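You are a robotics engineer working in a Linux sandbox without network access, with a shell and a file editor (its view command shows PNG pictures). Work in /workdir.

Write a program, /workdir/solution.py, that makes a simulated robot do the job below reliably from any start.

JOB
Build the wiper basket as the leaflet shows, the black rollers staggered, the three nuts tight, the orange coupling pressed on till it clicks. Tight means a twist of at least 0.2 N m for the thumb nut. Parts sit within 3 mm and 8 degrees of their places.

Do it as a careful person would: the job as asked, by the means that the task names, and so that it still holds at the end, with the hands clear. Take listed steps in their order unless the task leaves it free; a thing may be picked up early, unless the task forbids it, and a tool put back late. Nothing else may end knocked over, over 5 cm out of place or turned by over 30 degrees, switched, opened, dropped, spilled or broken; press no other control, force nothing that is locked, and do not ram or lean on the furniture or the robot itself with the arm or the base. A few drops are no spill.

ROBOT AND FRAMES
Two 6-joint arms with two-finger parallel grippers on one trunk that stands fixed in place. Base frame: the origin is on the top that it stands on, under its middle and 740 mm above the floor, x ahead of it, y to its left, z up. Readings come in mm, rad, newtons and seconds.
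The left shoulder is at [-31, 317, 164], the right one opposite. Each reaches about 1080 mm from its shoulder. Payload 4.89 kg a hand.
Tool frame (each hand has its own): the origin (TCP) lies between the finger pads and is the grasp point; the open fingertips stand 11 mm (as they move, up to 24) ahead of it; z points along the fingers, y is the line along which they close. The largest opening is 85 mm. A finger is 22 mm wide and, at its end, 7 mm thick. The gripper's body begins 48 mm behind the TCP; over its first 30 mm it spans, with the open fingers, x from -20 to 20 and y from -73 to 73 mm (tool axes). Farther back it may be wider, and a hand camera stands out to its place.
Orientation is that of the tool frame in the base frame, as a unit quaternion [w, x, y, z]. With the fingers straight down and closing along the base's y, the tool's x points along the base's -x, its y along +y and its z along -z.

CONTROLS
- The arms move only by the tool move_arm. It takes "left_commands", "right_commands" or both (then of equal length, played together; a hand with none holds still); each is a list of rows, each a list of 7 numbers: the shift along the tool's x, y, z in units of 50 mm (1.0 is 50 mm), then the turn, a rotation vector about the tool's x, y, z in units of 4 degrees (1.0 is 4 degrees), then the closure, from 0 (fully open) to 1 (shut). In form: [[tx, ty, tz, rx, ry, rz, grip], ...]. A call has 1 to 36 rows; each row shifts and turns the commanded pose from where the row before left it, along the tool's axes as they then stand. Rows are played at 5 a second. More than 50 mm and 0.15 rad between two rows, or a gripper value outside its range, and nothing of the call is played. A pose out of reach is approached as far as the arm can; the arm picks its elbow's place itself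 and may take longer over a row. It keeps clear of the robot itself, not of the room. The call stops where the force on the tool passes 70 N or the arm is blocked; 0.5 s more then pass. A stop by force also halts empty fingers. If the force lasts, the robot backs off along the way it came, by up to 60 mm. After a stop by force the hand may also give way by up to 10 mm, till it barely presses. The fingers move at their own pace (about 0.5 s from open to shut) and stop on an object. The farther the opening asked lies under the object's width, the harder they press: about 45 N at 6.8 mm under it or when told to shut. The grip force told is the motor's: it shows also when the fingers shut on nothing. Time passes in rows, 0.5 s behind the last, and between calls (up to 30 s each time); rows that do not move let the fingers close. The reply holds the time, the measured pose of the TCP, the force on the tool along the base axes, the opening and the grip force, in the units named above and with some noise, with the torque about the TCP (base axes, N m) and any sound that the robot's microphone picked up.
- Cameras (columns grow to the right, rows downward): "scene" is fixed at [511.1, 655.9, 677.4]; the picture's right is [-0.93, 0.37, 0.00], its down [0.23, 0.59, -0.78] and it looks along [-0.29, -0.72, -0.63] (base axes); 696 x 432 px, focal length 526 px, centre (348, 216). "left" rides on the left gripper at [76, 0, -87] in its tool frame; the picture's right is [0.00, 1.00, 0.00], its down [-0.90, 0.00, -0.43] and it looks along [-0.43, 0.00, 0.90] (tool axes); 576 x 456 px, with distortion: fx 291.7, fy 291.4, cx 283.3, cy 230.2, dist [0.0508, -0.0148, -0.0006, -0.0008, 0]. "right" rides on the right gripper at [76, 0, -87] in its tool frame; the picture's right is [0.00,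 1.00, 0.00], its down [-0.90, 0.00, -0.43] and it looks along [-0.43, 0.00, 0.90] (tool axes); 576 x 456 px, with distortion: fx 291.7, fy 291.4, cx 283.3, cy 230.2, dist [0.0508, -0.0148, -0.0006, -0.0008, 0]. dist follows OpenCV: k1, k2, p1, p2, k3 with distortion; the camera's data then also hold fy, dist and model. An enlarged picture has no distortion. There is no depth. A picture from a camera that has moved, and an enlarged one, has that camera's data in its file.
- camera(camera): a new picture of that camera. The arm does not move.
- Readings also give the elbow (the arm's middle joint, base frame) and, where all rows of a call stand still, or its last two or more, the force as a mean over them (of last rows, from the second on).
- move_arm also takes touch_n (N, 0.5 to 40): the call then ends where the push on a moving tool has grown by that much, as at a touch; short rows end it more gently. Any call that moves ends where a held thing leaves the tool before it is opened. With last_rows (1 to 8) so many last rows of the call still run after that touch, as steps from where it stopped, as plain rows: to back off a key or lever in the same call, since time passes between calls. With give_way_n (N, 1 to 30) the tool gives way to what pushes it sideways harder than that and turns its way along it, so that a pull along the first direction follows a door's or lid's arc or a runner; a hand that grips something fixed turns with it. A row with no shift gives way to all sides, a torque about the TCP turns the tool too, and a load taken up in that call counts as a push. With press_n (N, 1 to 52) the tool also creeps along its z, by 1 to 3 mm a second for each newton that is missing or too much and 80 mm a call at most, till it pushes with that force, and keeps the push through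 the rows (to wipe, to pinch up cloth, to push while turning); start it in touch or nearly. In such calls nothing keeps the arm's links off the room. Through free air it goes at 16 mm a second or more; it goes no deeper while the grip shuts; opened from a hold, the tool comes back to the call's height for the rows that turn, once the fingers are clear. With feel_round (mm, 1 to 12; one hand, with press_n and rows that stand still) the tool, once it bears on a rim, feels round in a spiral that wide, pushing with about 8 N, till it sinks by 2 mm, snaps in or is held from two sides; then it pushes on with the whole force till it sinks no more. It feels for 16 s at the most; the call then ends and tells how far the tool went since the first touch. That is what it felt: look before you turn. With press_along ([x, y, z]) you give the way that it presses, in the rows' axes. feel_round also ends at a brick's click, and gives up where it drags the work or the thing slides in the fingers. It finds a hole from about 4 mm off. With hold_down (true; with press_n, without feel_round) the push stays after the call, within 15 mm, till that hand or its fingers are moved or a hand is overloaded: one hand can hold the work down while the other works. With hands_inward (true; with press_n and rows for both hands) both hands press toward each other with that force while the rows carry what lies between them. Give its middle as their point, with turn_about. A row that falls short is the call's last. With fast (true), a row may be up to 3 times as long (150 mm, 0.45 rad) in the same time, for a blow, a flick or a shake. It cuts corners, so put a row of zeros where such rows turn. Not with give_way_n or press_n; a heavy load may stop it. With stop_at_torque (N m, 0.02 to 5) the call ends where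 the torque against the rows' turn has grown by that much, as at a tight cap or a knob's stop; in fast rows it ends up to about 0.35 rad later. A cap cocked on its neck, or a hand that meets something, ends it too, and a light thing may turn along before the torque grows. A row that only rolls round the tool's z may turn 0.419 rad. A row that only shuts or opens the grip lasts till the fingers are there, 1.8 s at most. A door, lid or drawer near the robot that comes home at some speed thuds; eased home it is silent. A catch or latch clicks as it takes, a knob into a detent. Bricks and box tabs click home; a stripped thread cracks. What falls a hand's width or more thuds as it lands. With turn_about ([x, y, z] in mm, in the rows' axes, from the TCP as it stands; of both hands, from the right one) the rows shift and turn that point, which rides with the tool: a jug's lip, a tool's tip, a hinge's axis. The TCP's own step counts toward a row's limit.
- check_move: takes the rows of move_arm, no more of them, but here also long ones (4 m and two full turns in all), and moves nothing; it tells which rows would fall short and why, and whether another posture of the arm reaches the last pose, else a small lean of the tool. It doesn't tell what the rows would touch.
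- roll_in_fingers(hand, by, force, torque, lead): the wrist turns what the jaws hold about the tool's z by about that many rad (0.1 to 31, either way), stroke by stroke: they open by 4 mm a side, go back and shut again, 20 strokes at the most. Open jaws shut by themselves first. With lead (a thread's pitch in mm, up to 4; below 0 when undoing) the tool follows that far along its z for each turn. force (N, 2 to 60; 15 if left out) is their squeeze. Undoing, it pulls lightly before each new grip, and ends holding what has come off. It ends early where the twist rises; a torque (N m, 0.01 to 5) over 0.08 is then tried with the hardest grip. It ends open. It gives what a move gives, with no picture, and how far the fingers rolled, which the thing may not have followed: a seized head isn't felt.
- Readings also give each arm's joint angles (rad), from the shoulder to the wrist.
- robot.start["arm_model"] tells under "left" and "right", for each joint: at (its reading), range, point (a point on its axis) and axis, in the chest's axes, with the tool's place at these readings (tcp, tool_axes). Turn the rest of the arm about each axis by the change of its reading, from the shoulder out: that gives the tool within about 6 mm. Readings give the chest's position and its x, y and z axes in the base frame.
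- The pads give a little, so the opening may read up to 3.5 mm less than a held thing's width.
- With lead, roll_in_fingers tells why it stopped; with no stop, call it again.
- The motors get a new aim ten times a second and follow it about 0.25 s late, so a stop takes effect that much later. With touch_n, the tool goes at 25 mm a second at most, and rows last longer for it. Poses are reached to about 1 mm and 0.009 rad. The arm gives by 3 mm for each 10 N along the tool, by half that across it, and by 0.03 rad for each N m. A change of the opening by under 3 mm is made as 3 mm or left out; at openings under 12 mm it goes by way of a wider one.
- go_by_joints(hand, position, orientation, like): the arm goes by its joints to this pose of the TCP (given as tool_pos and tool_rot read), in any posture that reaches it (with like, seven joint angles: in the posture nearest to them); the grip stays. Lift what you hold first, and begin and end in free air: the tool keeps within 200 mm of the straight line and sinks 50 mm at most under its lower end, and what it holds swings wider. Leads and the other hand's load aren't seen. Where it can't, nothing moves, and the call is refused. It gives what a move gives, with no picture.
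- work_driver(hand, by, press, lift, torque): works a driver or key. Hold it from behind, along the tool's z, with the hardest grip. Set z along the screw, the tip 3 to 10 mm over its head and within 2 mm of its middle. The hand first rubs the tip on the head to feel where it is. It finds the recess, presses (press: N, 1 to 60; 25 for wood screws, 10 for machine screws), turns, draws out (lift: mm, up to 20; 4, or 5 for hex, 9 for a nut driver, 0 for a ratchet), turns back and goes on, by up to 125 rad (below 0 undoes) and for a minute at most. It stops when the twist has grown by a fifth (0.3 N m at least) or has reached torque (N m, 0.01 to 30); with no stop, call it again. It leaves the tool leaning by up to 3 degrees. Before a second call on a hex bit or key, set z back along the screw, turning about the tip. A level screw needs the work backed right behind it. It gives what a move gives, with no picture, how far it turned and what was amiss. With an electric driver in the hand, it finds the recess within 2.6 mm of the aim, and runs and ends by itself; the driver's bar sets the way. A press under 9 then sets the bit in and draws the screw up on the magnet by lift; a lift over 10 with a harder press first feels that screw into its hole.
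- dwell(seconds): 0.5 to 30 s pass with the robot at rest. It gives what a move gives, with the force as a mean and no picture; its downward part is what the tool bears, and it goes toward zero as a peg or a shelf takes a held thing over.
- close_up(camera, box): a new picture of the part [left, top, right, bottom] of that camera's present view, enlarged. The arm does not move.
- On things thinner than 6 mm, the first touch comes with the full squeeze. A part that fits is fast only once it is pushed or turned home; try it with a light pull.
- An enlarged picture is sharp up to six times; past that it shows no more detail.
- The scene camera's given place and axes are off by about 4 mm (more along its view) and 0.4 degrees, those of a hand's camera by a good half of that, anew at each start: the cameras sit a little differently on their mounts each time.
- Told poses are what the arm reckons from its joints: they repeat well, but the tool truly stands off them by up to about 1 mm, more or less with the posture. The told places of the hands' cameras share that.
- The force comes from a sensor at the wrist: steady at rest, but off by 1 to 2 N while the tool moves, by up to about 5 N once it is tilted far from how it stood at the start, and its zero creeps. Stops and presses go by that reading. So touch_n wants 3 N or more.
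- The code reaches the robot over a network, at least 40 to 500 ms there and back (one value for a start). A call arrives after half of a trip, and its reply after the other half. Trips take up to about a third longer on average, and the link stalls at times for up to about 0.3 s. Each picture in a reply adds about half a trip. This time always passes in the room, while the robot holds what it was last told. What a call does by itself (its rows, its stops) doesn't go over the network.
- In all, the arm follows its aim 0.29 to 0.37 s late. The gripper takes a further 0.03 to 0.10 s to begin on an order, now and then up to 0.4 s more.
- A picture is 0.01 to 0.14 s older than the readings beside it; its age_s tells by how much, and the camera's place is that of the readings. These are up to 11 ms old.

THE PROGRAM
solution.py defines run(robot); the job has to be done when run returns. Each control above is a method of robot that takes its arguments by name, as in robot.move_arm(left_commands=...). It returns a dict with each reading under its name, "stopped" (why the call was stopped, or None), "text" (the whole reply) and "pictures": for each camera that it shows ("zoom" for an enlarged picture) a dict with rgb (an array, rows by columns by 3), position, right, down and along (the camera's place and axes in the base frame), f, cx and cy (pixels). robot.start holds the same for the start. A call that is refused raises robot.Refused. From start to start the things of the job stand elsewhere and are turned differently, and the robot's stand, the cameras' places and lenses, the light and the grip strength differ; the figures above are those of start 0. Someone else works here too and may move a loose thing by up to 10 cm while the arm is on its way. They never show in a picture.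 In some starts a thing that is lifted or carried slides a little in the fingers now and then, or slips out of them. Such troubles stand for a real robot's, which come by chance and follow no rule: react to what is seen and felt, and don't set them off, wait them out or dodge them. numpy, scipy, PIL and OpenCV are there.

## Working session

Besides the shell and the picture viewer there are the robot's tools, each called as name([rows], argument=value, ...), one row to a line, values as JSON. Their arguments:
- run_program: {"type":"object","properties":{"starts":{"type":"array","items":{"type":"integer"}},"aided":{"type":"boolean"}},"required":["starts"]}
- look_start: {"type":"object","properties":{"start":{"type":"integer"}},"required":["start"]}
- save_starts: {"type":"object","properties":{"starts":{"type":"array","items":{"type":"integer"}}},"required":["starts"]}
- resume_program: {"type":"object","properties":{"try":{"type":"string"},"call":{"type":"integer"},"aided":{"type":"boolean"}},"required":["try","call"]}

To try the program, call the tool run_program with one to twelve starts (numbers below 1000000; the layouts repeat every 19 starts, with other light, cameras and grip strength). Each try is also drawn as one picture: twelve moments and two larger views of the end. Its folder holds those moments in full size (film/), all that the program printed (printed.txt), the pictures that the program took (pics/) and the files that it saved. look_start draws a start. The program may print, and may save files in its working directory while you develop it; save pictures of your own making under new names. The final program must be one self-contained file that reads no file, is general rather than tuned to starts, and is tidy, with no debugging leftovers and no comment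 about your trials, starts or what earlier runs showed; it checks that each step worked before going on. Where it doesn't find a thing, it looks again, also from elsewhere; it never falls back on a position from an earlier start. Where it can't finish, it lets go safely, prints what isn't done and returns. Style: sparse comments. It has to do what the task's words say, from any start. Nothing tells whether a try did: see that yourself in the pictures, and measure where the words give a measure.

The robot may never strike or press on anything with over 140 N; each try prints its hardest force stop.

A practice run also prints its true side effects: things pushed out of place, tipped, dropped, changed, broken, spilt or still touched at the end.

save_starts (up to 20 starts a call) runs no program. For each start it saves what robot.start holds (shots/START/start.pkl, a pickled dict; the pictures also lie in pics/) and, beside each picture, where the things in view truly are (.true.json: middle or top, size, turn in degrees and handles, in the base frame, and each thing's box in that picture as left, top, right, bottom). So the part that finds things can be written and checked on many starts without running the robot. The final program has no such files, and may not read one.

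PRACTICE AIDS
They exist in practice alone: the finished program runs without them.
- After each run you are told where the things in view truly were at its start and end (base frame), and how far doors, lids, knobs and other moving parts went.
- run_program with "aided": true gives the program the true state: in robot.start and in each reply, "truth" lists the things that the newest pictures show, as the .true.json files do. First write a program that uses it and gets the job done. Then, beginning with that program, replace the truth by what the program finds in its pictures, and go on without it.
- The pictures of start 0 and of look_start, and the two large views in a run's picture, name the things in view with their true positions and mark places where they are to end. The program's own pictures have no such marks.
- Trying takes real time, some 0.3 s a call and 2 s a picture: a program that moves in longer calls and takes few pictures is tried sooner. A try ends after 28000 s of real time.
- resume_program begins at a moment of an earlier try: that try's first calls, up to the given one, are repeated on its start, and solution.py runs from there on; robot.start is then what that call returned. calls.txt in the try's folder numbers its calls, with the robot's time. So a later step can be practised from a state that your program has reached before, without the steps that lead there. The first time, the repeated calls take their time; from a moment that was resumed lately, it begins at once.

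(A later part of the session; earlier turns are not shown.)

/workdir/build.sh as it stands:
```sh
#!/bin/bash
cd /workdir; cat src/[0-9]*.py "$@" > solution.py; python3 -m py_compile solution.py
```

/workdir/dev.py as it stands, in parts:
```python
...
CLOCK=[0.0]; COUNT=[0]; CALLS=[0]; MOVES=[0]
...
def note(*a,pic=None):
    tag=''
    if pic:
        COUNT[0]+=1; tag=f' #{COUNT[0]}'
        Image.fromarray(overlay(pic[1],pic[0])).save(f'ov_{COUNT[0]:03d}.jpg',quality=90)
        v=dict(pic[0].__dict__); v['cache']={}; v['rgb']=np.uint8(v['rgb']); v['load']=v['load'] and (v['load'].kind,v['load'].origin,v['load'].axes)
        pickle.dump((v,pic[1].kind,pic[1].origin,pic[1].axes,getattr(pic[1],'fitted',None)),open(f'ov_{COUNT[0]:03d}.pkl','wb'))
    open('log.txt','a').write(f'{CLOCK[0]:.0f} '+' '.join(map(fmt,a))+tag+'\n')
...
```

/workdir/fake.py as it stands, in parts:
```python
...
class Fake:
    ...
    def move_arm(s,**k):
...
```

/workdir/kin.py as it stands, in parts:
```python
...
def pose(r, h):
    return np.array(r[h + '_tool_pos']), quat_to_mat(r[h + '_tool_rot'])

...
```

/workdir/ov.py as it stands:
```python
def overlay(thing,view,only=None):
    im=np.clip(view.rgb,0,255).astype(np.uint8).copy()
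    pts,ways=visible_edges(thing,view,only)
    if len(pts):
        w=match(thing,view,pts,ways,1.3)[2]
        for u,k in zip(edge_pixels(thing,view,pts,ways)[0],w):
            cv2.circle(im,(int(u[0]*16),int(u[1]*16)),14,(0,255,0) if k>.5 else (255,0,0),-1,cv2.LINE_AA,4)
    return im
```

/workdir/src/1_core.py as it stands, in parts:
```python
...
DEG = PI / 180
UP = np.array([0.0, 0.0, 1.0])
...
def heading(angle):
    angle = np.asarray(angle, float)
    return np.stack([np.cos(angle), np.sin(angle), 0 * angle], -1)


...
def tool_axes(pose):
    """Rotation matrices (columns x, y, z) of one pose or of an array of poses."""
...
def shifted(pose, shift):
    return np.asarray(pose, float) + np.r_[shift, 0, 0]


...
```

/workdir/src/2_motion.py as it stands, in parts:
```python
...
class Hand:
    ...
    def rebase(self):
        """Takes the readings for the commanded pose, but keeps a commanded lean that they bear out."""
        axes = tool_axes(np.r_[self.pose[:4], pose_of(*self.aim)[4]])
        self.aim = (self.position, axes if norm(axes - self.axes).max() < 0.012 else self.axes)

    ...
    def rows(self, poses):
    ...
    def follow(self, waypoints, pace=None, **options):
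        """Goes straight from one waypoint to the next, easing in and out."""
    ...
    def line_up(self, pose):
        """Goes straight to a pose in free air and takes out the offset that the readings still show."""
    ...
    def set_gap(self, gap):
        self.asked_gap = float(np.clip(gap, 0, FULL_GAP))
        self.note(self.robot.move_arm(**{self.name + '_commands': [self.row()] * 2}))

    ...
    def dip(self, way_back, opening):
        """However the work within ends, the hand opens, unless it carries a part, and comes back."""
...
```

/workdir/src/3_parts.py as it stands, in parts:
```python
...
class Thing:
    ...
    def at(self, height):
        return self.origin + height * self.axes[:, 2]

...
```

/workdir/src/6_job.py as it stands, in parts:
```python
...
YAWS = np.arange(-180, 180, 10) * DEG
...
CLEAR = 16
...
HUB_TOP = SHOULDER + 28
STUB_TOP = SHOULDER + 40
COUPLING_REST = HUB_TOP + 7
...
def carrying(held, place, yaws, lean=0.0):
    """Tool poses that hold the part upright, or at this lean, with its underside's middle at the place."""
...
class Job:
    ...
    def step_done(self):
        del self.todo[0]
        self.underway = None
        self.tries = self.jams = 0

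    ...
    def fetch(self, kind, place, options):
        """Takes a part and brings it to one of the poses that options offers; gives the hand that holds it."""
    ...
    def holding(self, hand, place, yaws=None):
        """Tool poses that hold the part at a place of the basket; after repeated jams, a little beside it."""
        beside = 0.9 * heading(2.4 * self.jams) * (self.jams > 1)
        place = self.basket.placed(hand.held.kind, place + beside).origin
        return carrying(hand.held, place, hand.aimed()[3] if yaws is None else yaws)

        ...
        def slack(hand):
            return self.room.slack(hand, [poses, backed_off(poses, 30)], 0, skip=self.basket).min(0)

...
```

```bash
cd /workdir; for s in 40 42 44 46 49; do echo "#### $s"; awk '/ck .* coupling on the hub/{f=1} f' runs/032_start$s/log.txt | cut -c1-170 | head -48; done
```

```text
#### 40
1124 === ck 17 call 440/439 coupling on the hub
1133 hover right coupling [236.0 -309.0] [-150.0 -12.0] 14.47
1133  seen 0.82 [0.9 0.5 0.0] [0.0 0.0 1.0] #76
1140  gap 25.00 [0.3 -0.2 1.4]
1147 ready [-150.0 -11.9] 10.78
1147  held 0.84 1 [-0.9 1.1 1.0] [1.0 0.0 0.2] #77
1147  basket 0.89 [0.3 -0.2 0.1] 0.01 [0.0 0.0] #78
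1152  entry [0.0 -0.2 -0.0] [-0.2 0.3 0.6]
1155    ! touch
1156  down [0.4 0.4 7.5] [0.4 0.8 2.1]
1159  basket 0.80 [0.1 0.0 0.1] -0.05 [0.0 -0.0] #79
1159  shown 0.48
1159 TROUBLE coupling on the hub the part is not to be seen in its place
1159 === ck 18 call 458/457 LOCATE
1168  basket 0.87 [0.1 -0.1 0.0] -0.06 [0.0 0.1] #80
1168  shown 0.40
1168  basket 0.80 [0.1 -0.1 -0.5] -0.04 [-0.1 0.0] #81
1176  basket 0.86 [-0.2 0.0 0.8] 0.15 [-0.1 -0.1] #82
1176  shown 0.59
1176  basket 0.82 [-0.2 0.0 0.8] 0.14 [-0.1 -0.1] #83
1188  basket 0.77 [0.3 -0.3 0.0] -0.02 [-0.2 0.0] #84
1188  shown 0.43
1188  basket 0.71 [0.2 -0.3 0.1] -0.01 [-0.2 -0.0] #85
1228 things
1228 === ck 19 call 479/479 coupling on the hub
1228 TROUBLE coupling on the hub no coupling is to be seen
1228 === ck 20 call 479/479 LOCATE
1232  basket 0.80 [-0.2 -1.7 -0.9] 0.12 [-0.2 0.2] #86
1268 things
1268 === ck 21 call 493/493 coupling on the hub
1268 TROUBLE coupling on the hub no coupling is to be seen
1268 === ck 22 call 493/493 LOCATE
1273  basket 0.83 [0.1 -0.1 0.7] 0.13 [-0.2 -0.0] #87
1308 things
1308 === ck 23 call 507/507 coupling on the hub
1308 TROUBLE coupling on the hub no coupling is to be seen
1308 === ck 24 call 507/507 LOCATE
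1315  basket 0.80 [-0.1 0.5 -0.1] 0.09 [-0.0 -0.1] #88
1354 things
1354 === ck 25 call 521/521 coupling on the hub
1354 TROUBLE coupling on the hub no coupling is to be seen
1354 === ck 26 call 521/521 LOCATE
1360  basket 0.81 [-0.2 -0.1 0.4] -0.15 [-0.1 -0.3] #89
1398 things
1398 === ck 27 call 535/535 coupling on the hub
1398 TROUBLE coupling on the hub no coupling is to be seen
1398 === ck 28 call 535/535 LOCATE
1403  basket 0.82 [0.0 0.3 0.2] 0.15 [0.1 -0.1] #90
#### 42
1233 === ck 19 call 459/458 coupling on the hub
1242 hover left coupling [161.0 339.0] [-50.0 30.0] 14.99
1242  seen 0.74 [0.1 -1.2 0.0] [0.0 0.0 1.0] #74
1248  gap 24.80 [0.1 0.6 -1.3]
1262 ready [0.0 30.6] 10.19
1262  held 0.74 1 [-2.6 -0.3 3.8] [1.4 0.0 -0.8] #75
1262  basket 0.76 [0.9 0.6 -0.3] -0.56 [0.2 0.1] #76
1266  entry [-0.5 0.2 0.5] [0.3 1.7 -0.9]
1269    ! touch
1270  down [-0.3 0.5 9.3] [0.2 0.7 -0.1]
1272    ! ['heard: thud']
1272 TRUTH drive coupling [199.0, 76.0, 16.0] -39.00 150
1273 TRUTH drive coupling [217.0, 119.0, 12.0] -162.00 96
1273  basket 0.73 [-0.2 0.2 -0.1] 0.09 [0.1 0.0] #77
1273  shown 0.12
1273 TROUBLE coupling on the hub the part is not to be seen in its place
1273 === ck 20 call 476/475 LOCATE
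1285  basket 0.77 [-1.0 0.1 -0.2] 0.07 [-0.2 -0.3] #78
1285  shown 0.09
1285  basket 0.88 [-1.0 0.2 -0.3] 0.04 [-0.2 -0.1] #79
1294  basket 0.75 [-0.3 -0.2 0.4] -0.16 [0.1 0.0] #80
1294  shown 0.28
1294  basket 0.83 [-0.3 -0.0 0.5] -0.13 [0.1 0.1] #81
1306  basket 0.77 [0.2 -0.0 -0.0] 0.08 [0.1 -0.0] #82
1306  shown 0.24
1306  basket 0.88 [0.2 0.0 -0.1] 0.04 [0.0 0.0] #83
1371 things coup 215,122 LYING 0.68;
1371 === ck 21 call 499/499 coupling on the hub
1378 hover left coupling [201.6 114.2] [210.0 -20.0] 14.32
1378   rests 0:0.21 90:0.52 90:0.56 180:0.26
1378  seen 0.56 [-1.4 3.8 0.0] [-0.5 0.9 0.0] #84
1383 hover left coupling [220.7 112.0] [117.5 4.0] 15.55
1383   rests 0:0.32 90:0.43 90:0.50 180:0.25
1383  seen 0.50 [2.9 -6.1 0.0] [0.5 -0.9 0.0] #85
1383 TROUBLE coupling on the hub the coupling is not where it was
1383 === ck 22 call 504/503 LOCATE
1392  basket 0.87 [0.2 0.0 -0.8] -0.20 [-0.1 0.1] #86
1446 things coup 215,121 LYING 0.62;
1446 === ck 23 call 522/522 coupling on the hub
1456 hover left coupling [223.1 107.9] [300.0 -12.0] 10.76
1456   rests 0:0.24 90:0.35 90:0.47 180:0.22
1456  seen 0.52 [-2.0 3.8 0.0] [-0.5 0.9 0.0] #87
1463 hover left coupling [220.6 111.5] [118.2 -44.0] 2.03
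1463   rests 0:0.22 90:0.51 90:0.43 180:0.23
1463  seen 0.51 [4.6 -7.0 0.0] [0.5 -0.9 0.0] #88
1466 hover left coupling [210.3 131.6] [119.4 -36.0] 4.66
1466   rests 0:0.21 90:0.47 90:0.46 180:0.15
1466  seen 0.52 [-0.2 -0.6 0.0] [0.5 -0.9 0.0] #89
#### 44
1228 === ck 19 call 481/480 coupling on the hub
1239 hover right coupling [181.6 -268.0] [-160.0 -22.0] 14.51
1239  seen 0.95 [-0.2 1.2 0.0] [0.0 0.0 1.0] #78
1245  gap 24.80 [0.1 0.9 -0.2]
1252 ready [-160.2 -21.9] 9.49
1252  held 0.85 1 [-0.5 0.4 1.2] [0.5 0.0 0.2] #79
1252  basket 0.79 [-1.0 1.5 -0.2] -2.82 [0.7 -1.2] #80
1257  entry [0.1 -0.6 0.5] [0.3 1.7 -0.2]
1260    ! touch
1261  down [0.6 -0.5 8.8] [0.1 1.9 0.1]
1264  basket 0.67 [0.3 0.2 0.0] 0.08 [1.2 -1.2] #81
1264  shown 0.26
1264 TROUBLE coupling on the hub the part is not to be seen in its place
1264 === ck 20 call 498/497 LOCATE
1272  basket 0.79 [-0.4 -0.2 0.5] -0.06 [0.0 0.1] #82
1272  shown 0.19
1272  basket 0.87 [-0.4 -0.2 0.2] -0.11 [-0.1 0.1] #83
1281  basket 0.74 [0.5 0.0 -0.0] 0.21 [-0.2 0.1] #84
1281  shown 0.30
1281  basket 0.84 [0.4 0.0 0.0] 0.21 [-0.2 0.1] #85
1292  basket 0.68 [-0.1 0.2 -0.1] -0.18 [0.1 0.1] #86
1292  shown 0.15
1292  basket 0.76 [-0.1 0.2 -0.2] -0.17 [0.1 0.1] #87
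1332 things
1332 === ck 21 call 519/519 coupling on the hub
1332 TROUBLE coupling on the hub no coupling is to be seen
1332 === ck 22 call 519/519 LOCATE
1336  basket 0.82 [-0.1 0.1 -0.3] -0.08 [0.1 0.2] #88
1373 things
1373 === ck 23 call 533/533 coupling on the hub
1373 TROUBLE coupling on the hub no coupling is to be seen
1373 === ck 24 call 533/533 LOCATE
1377  basket 0.87 [0.1 -0.1 -0.5] 0.05 [0.1 0.1] #89
1413 things
1413 === ck 25 call 547/547 coupling on the hub
1413 TROUBLE coupling on the hub no coupling is to be seen
1413 === ck 26 call 547/547 LOCATE
1420  basket 0.90 [0.0 0.1 0.6] 0.20 [0.0 0.2] #90
1459 things
1459 === ck 27 call 561/561 coupling on the hub
1459 TROUBLE coupling on the hub no coupling is to be seen
1459 === ck 28 call 561/561 LOCATE
1465  basket 0.86 [0.0 -0.1 -0.6] -0.16 [0.3 -0.4] #91
1502 things
1502 === ck 29 call 575/575 coupling on the hub
1502 TROUBLE coupling on the hub no coupling is to be seen
1502 === ck 30 call 575/575 LOCATE
1507  basket 0.91 [0.4 -0.2 0.5] 0.23 [-0.1 0.2] #92
#### 46
1198 === ck 18 call 445/444 coupling on the hub
1209 hover right coupling [143.7 -279.7] [-110.0 -22.0] 14.51
1209  seen 0.96 [0.1 -0.1 0.0] [0.0 0.0 1.0] #76
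1221  gap 24.80 [0.5 0.1 0.9]
1230 ready [-110.2 -22.3] 10.61
1230  held 0.91 1 [0.2 -0.3 0.3] [0.2 -0.0 0.1] #77
1230  basket 0.87 [1.2 2.3 0.5] -4.13 [0.8 0.9] #78
1235  entry [0.3 -0.5 0.4] [0.5 -0.1 0.6]
1239    ! touch
1240  down [-0.3 -0.3 7.7] [0.4 -0.2 1.5]
1243  basket 0.83 [0.1 0.1 0.3] -0.08 [-0.2 0.7] #79
1243  shown 0.80
1243 === ck 19 call 465/464 coupling pressed home
1249  basket 0.77 [-0.2 0.3 -0.5] 0.05 [-0.2 0.1] #80
1259    ! touch
1259  touch [0.6 0.3 7.8] [0.1 -0.4 1.2]
1260  push [0.7 0.5 7.6] [-0.1 -0.5 4.5]
1262  push [0.6 0.9 7.0] [-0.3 -0.5 6.8]
1264  push [0.3 0.9 4.6] [0.3 -1.2 6.8]
1266  push [0.6 1.1 4.3] [-0.3 -1.4 9.0]
1268  push [1.0 0.9 3.4] [-1.6 -2.1 14.2]
1269  push [0.8 1.2 2.6] [-1.1 -2.5 17.3]
1271    ! ['heard: snap']
1271  push [0.5 0.4 -1.1] [-1.4 -2.6 13.5]
1275  basket 0.83 [0.2 0.1 -0.5] -0.02 [-0.2 -0.1] #81
1275  seated 0.85
1284 END
#### 49
1236 === ck 17 call 434/433 coupling on the hub
1245 hover left coupling [52.2 285.3] [100.0 -38.0] 15.00
1245  seen 0.83 [-1.0 1.1 0.0] [0.0 0.0 1.0] #72
1256  gap 24.80 [-2.5 -1.8 2.3]
1263 ready [100.0 -38.1] 10.03
1263  held 0.94 1 [-0.3 0.6 0.5] [2.3 0.0 1.9] #73
1263  basket 0.90 [0.2 -0.1 0.3] -0.05 [-0.7 -0.0] #74
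1270  entry [0.2 -0.3 0.3] [-3.2 -1.2 2.2]
1274    ! touch
1275  down [0.3 -0.5 8.9] [-2.5 -1.0 2.1]
1278  basket 0.89 [-0.1 -0.0 0.0] -0.25 [-0.0 -0.6] #75
1278  shown 0.98
1278 === ck 18 call 454/453 coupling pressed home
1284  basket 0.80 [0.1 0.8 0.4] 0.05 [0.2 0.1] #76
1294    ! touch
1294  touch [0.0 0.0 7.8] [0.0 -1.1 2.8]
1296  push [0.0 -0.1 7.8] [-0.2 -0.8 5.8]
1297  push [0.1 0.2 6.6] [-0.5 -0.9 8.0]
1299  push [0.3 -0.3 4.3] [-0.6 -0.2 8.8]
1301  push [0.3 -0.2 3.9] [-0.9 0.5 11.0]
1303  push [0.1 -0.1 3.1] [-0.6 1.1 15.4]
1305  push [0.2 -0.5 2.7] [-1.6 1.9 18.3]
1306    ! ['heard: snap']
1306  push [0.1 0.7 -1.2] [-0.5 2.2 16.2]
1310  basket 0.88 [-0.1 -0.1 -0.6] -0.01 [0.2 0.1] #77
1310  seated 0.95
1322 END
```

```bash
cd /workdir; cat sheet.py; python3 sheet.py view/a.png 3 620 runs/032_start40/ov_077.jpg runs/032_start40/ov_078.jpg runs/032_start40/ov_079.jpg runs/032_start42/ov_075.jpg runs/032_start42/ov_076.jpg runs/032_start44/ov_079.jpg runs/032_start44/ov_080.jpg runs/032_start44/ov_081.jpg runs/032_start46/ov_079.jpg; ls runs/032_start40 | grep -v -e ov_ -e ck_
```

```text
import sys,glob,numpy as np,cv2
from PIL import Image
def sheet(files,out,cols=3,w=464):
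    I=[]
    for f in files:
        im=np.array(Image.open(f).convert('RGB')); h=int(w*456/576)
        s=min(w/im.shape[1],h/im.shape[0]); im=cv2.resize(im,None,fx=s,fy=s,interpolation=cv2.INTER_AREA)
        c=np.zeros((h,w,3),np.uint8); c[:im.shape[0],:im.shape[1]]=im[:h,:w]
        cv2.putText(c,f.split('/')[-1][:-4],(3,15),0,.5,(255,255,0),1); I.append(c)
    while len(I)%cols: I.append(0*I[0])
    Image.fromarray(np.vstack([np.hstack(I[i:i+cols]) for i in range(0,len(I),cols)])).save(out)
if __name__=='__main__':
    sheet(sys.argv[4:],sys.argv[1],int(sys.argv[2]),int(sys.argv[3]))
calls.txt
film
film.png
log.txt
pics
printed.txt
solution.py
```

View /workdir/view/a.png

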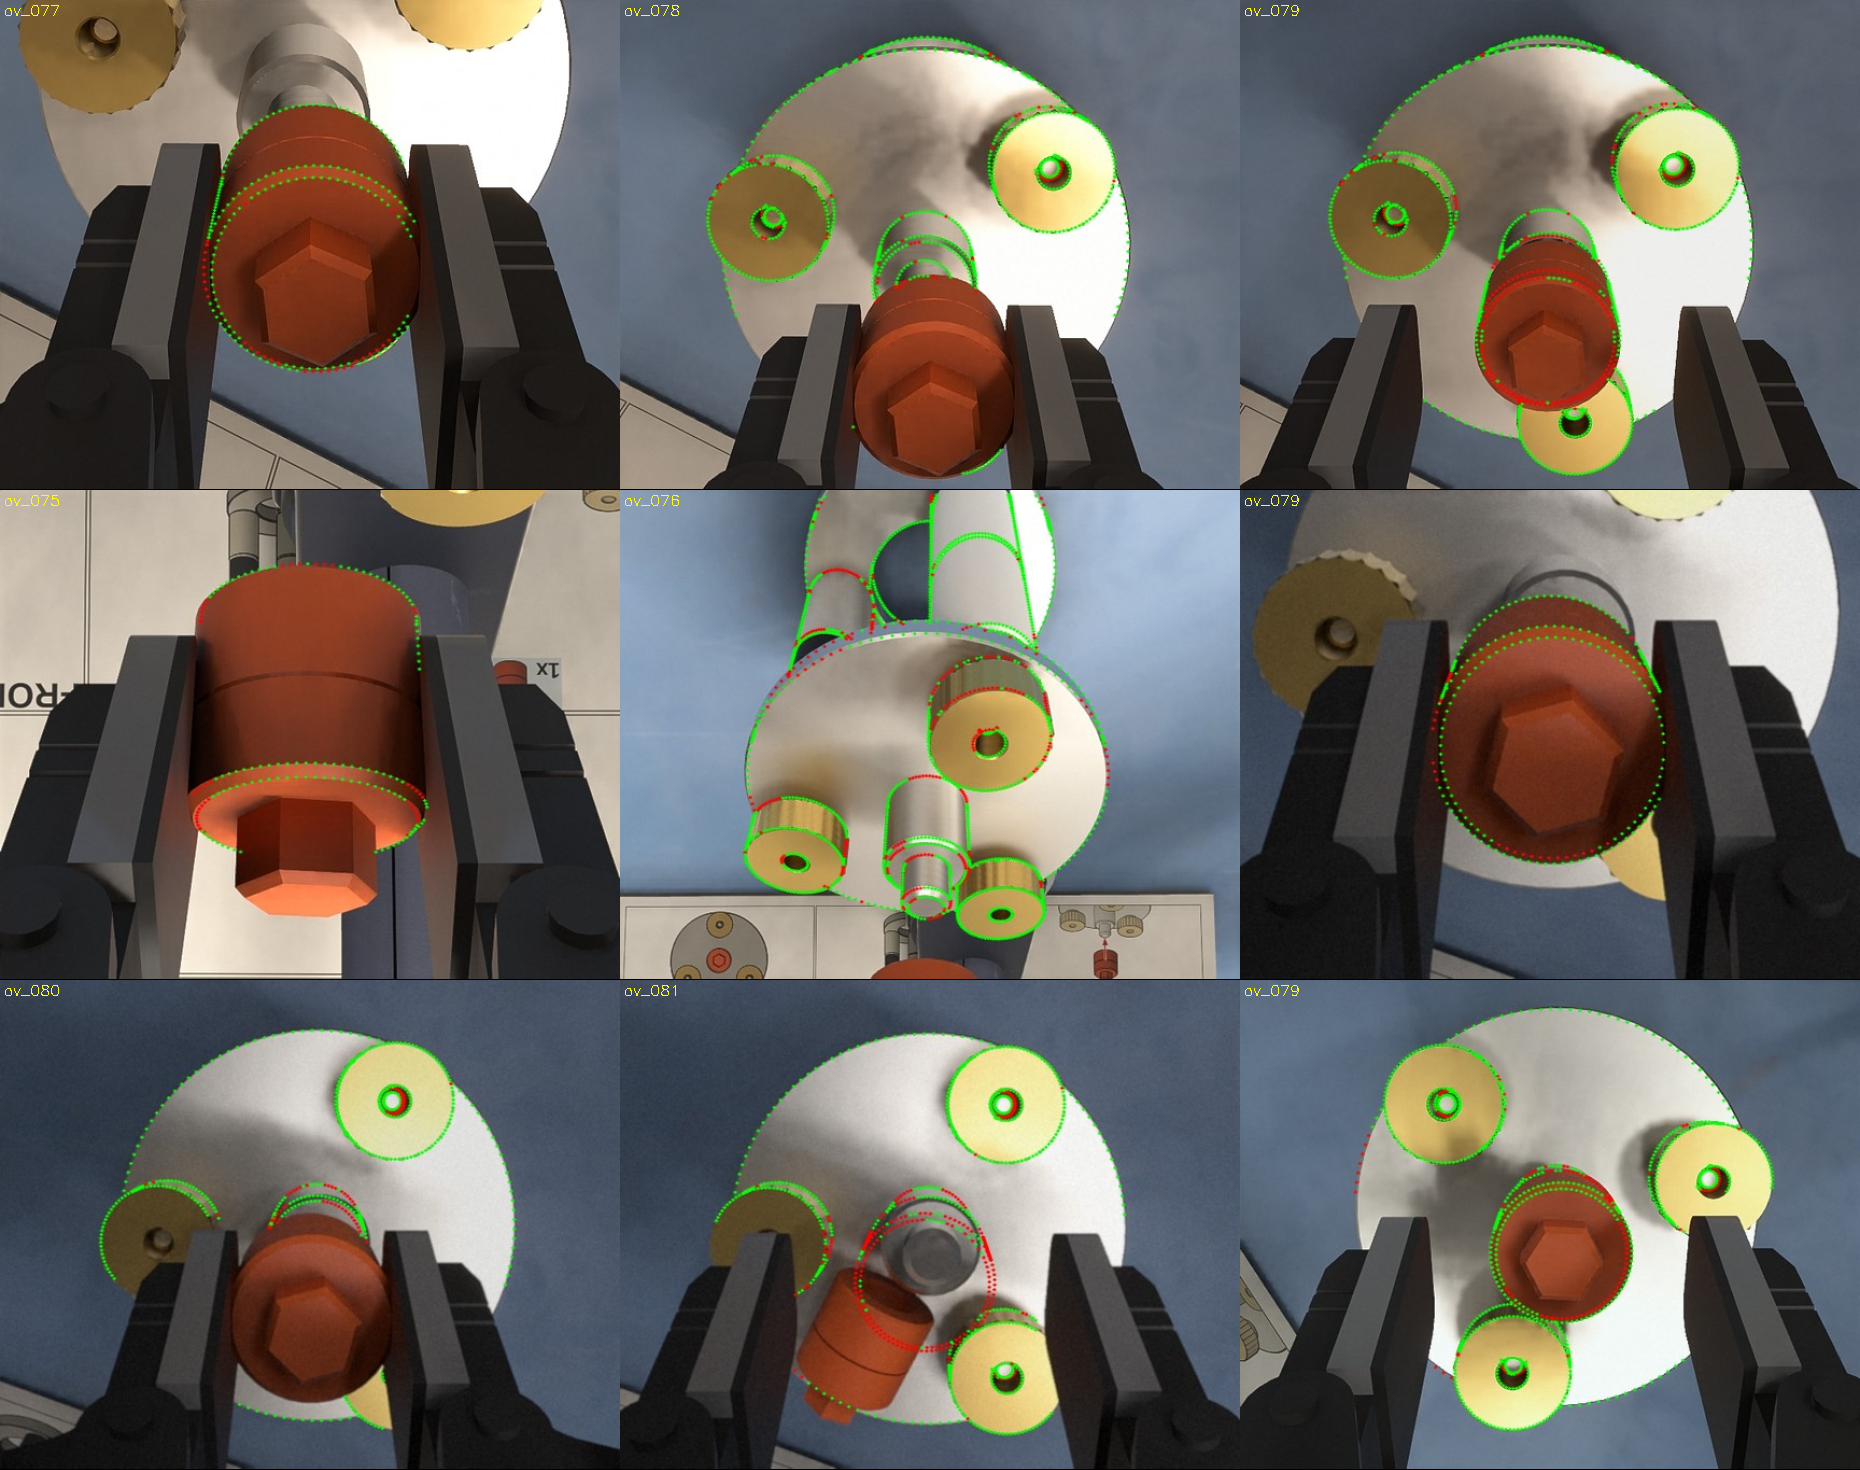

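```bash
cd /workdir; cp exp.py exp_drop.py
cat > exp.py <<'EOF'

START=int(os.getcwd().split('start')[-1]) if 'start' in os.getcwd() else 0
_ck=checkpoint
def checkpoint(job):
    _ck(job)
    if CLOCK[0]>500: job.tries=99; raise RuntimeError('time')
def tr(hand):
    for t in hand.reply.get('truth') or []:
        if 'coupling' in t['name']: return f"T{t['centre']} {t.get('tilt')} {t.get('foot_top_z')}"
def fit_coupling(self):
    def options(hand, held):
        above, down = (carrying(held, self.basket.at(z), YAWS) for z in (STUB_TOP + 20, HUB_TOP))
        return above, self.room.slack(hand, [above, down], 25 + CLEAR).min(0), 0
    hand = self.fetch('coupling', COUPLING_REST * UP, options)
    off=[0,0,1.0,1.5][START//3%4]*heading(START*1.3)
    top, entry, down = (self.holding(hand, z * UP+off) for z in (STUB_TOP + 20, STUB_TOP + 4, HUB_TOP))
    limit=[32,11,32][START%3]
    note('variant',START%3,off,self.basket.at(171),hand.pose[3:]/DEG)
    with hand.dip([top], 25 + CLEAR):
        hand.line_up(entry)
        zero=hand.force.copy()
        note(' entry', hand.pose[:3] - entry[:3], hand.force,tr(hand))
        if START%3==2:
            hand.follow([shifted(down,-12*UP)], pace=1, touch_n=25)
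            note(' down', hand.pose[:3] - down[:3], hand.force-zero,tr(hand))
        else:
            p=shifted(entry,-3*UP)
            while hand.force[2]-zero[2]<limit and p[2]>down[2]-16 and 'heard' not in hand.reply:
                p=shifted(p,-1.0*UP)
                hand.note(self.robot.move_arm(**{hand.name+'_commands':hand.rows([p]*3)})); hand.aim=(p[:3].copy(),tool_axes(p))
                note(' step',p[2]-down[2], hand.pose[:3] - down[:3], hand.force-zero,tr(hand))
        hand.held = None
        hand.set_gap(41); note(' open',hand.pose[:3] - down[:3],tr(hand)); hand.rebase()
    note(' up',tr(hand))
    self.basket.fitted.append(self.underway); self.step_done()
Job.fit_coupling=fit_coupling; fit_coupling.__qualname__='Job.fit_coupling'
_init=Job.__init__
def init(s,r):
    _init(s,r); T=s.todo; s.todo=[T[9],T[-2],T[-1]]
Job.__init__=init
import builtins
print=lambda *a:None
EOF
./build.sh dev.py exp.py
```

```text
(no output)
```

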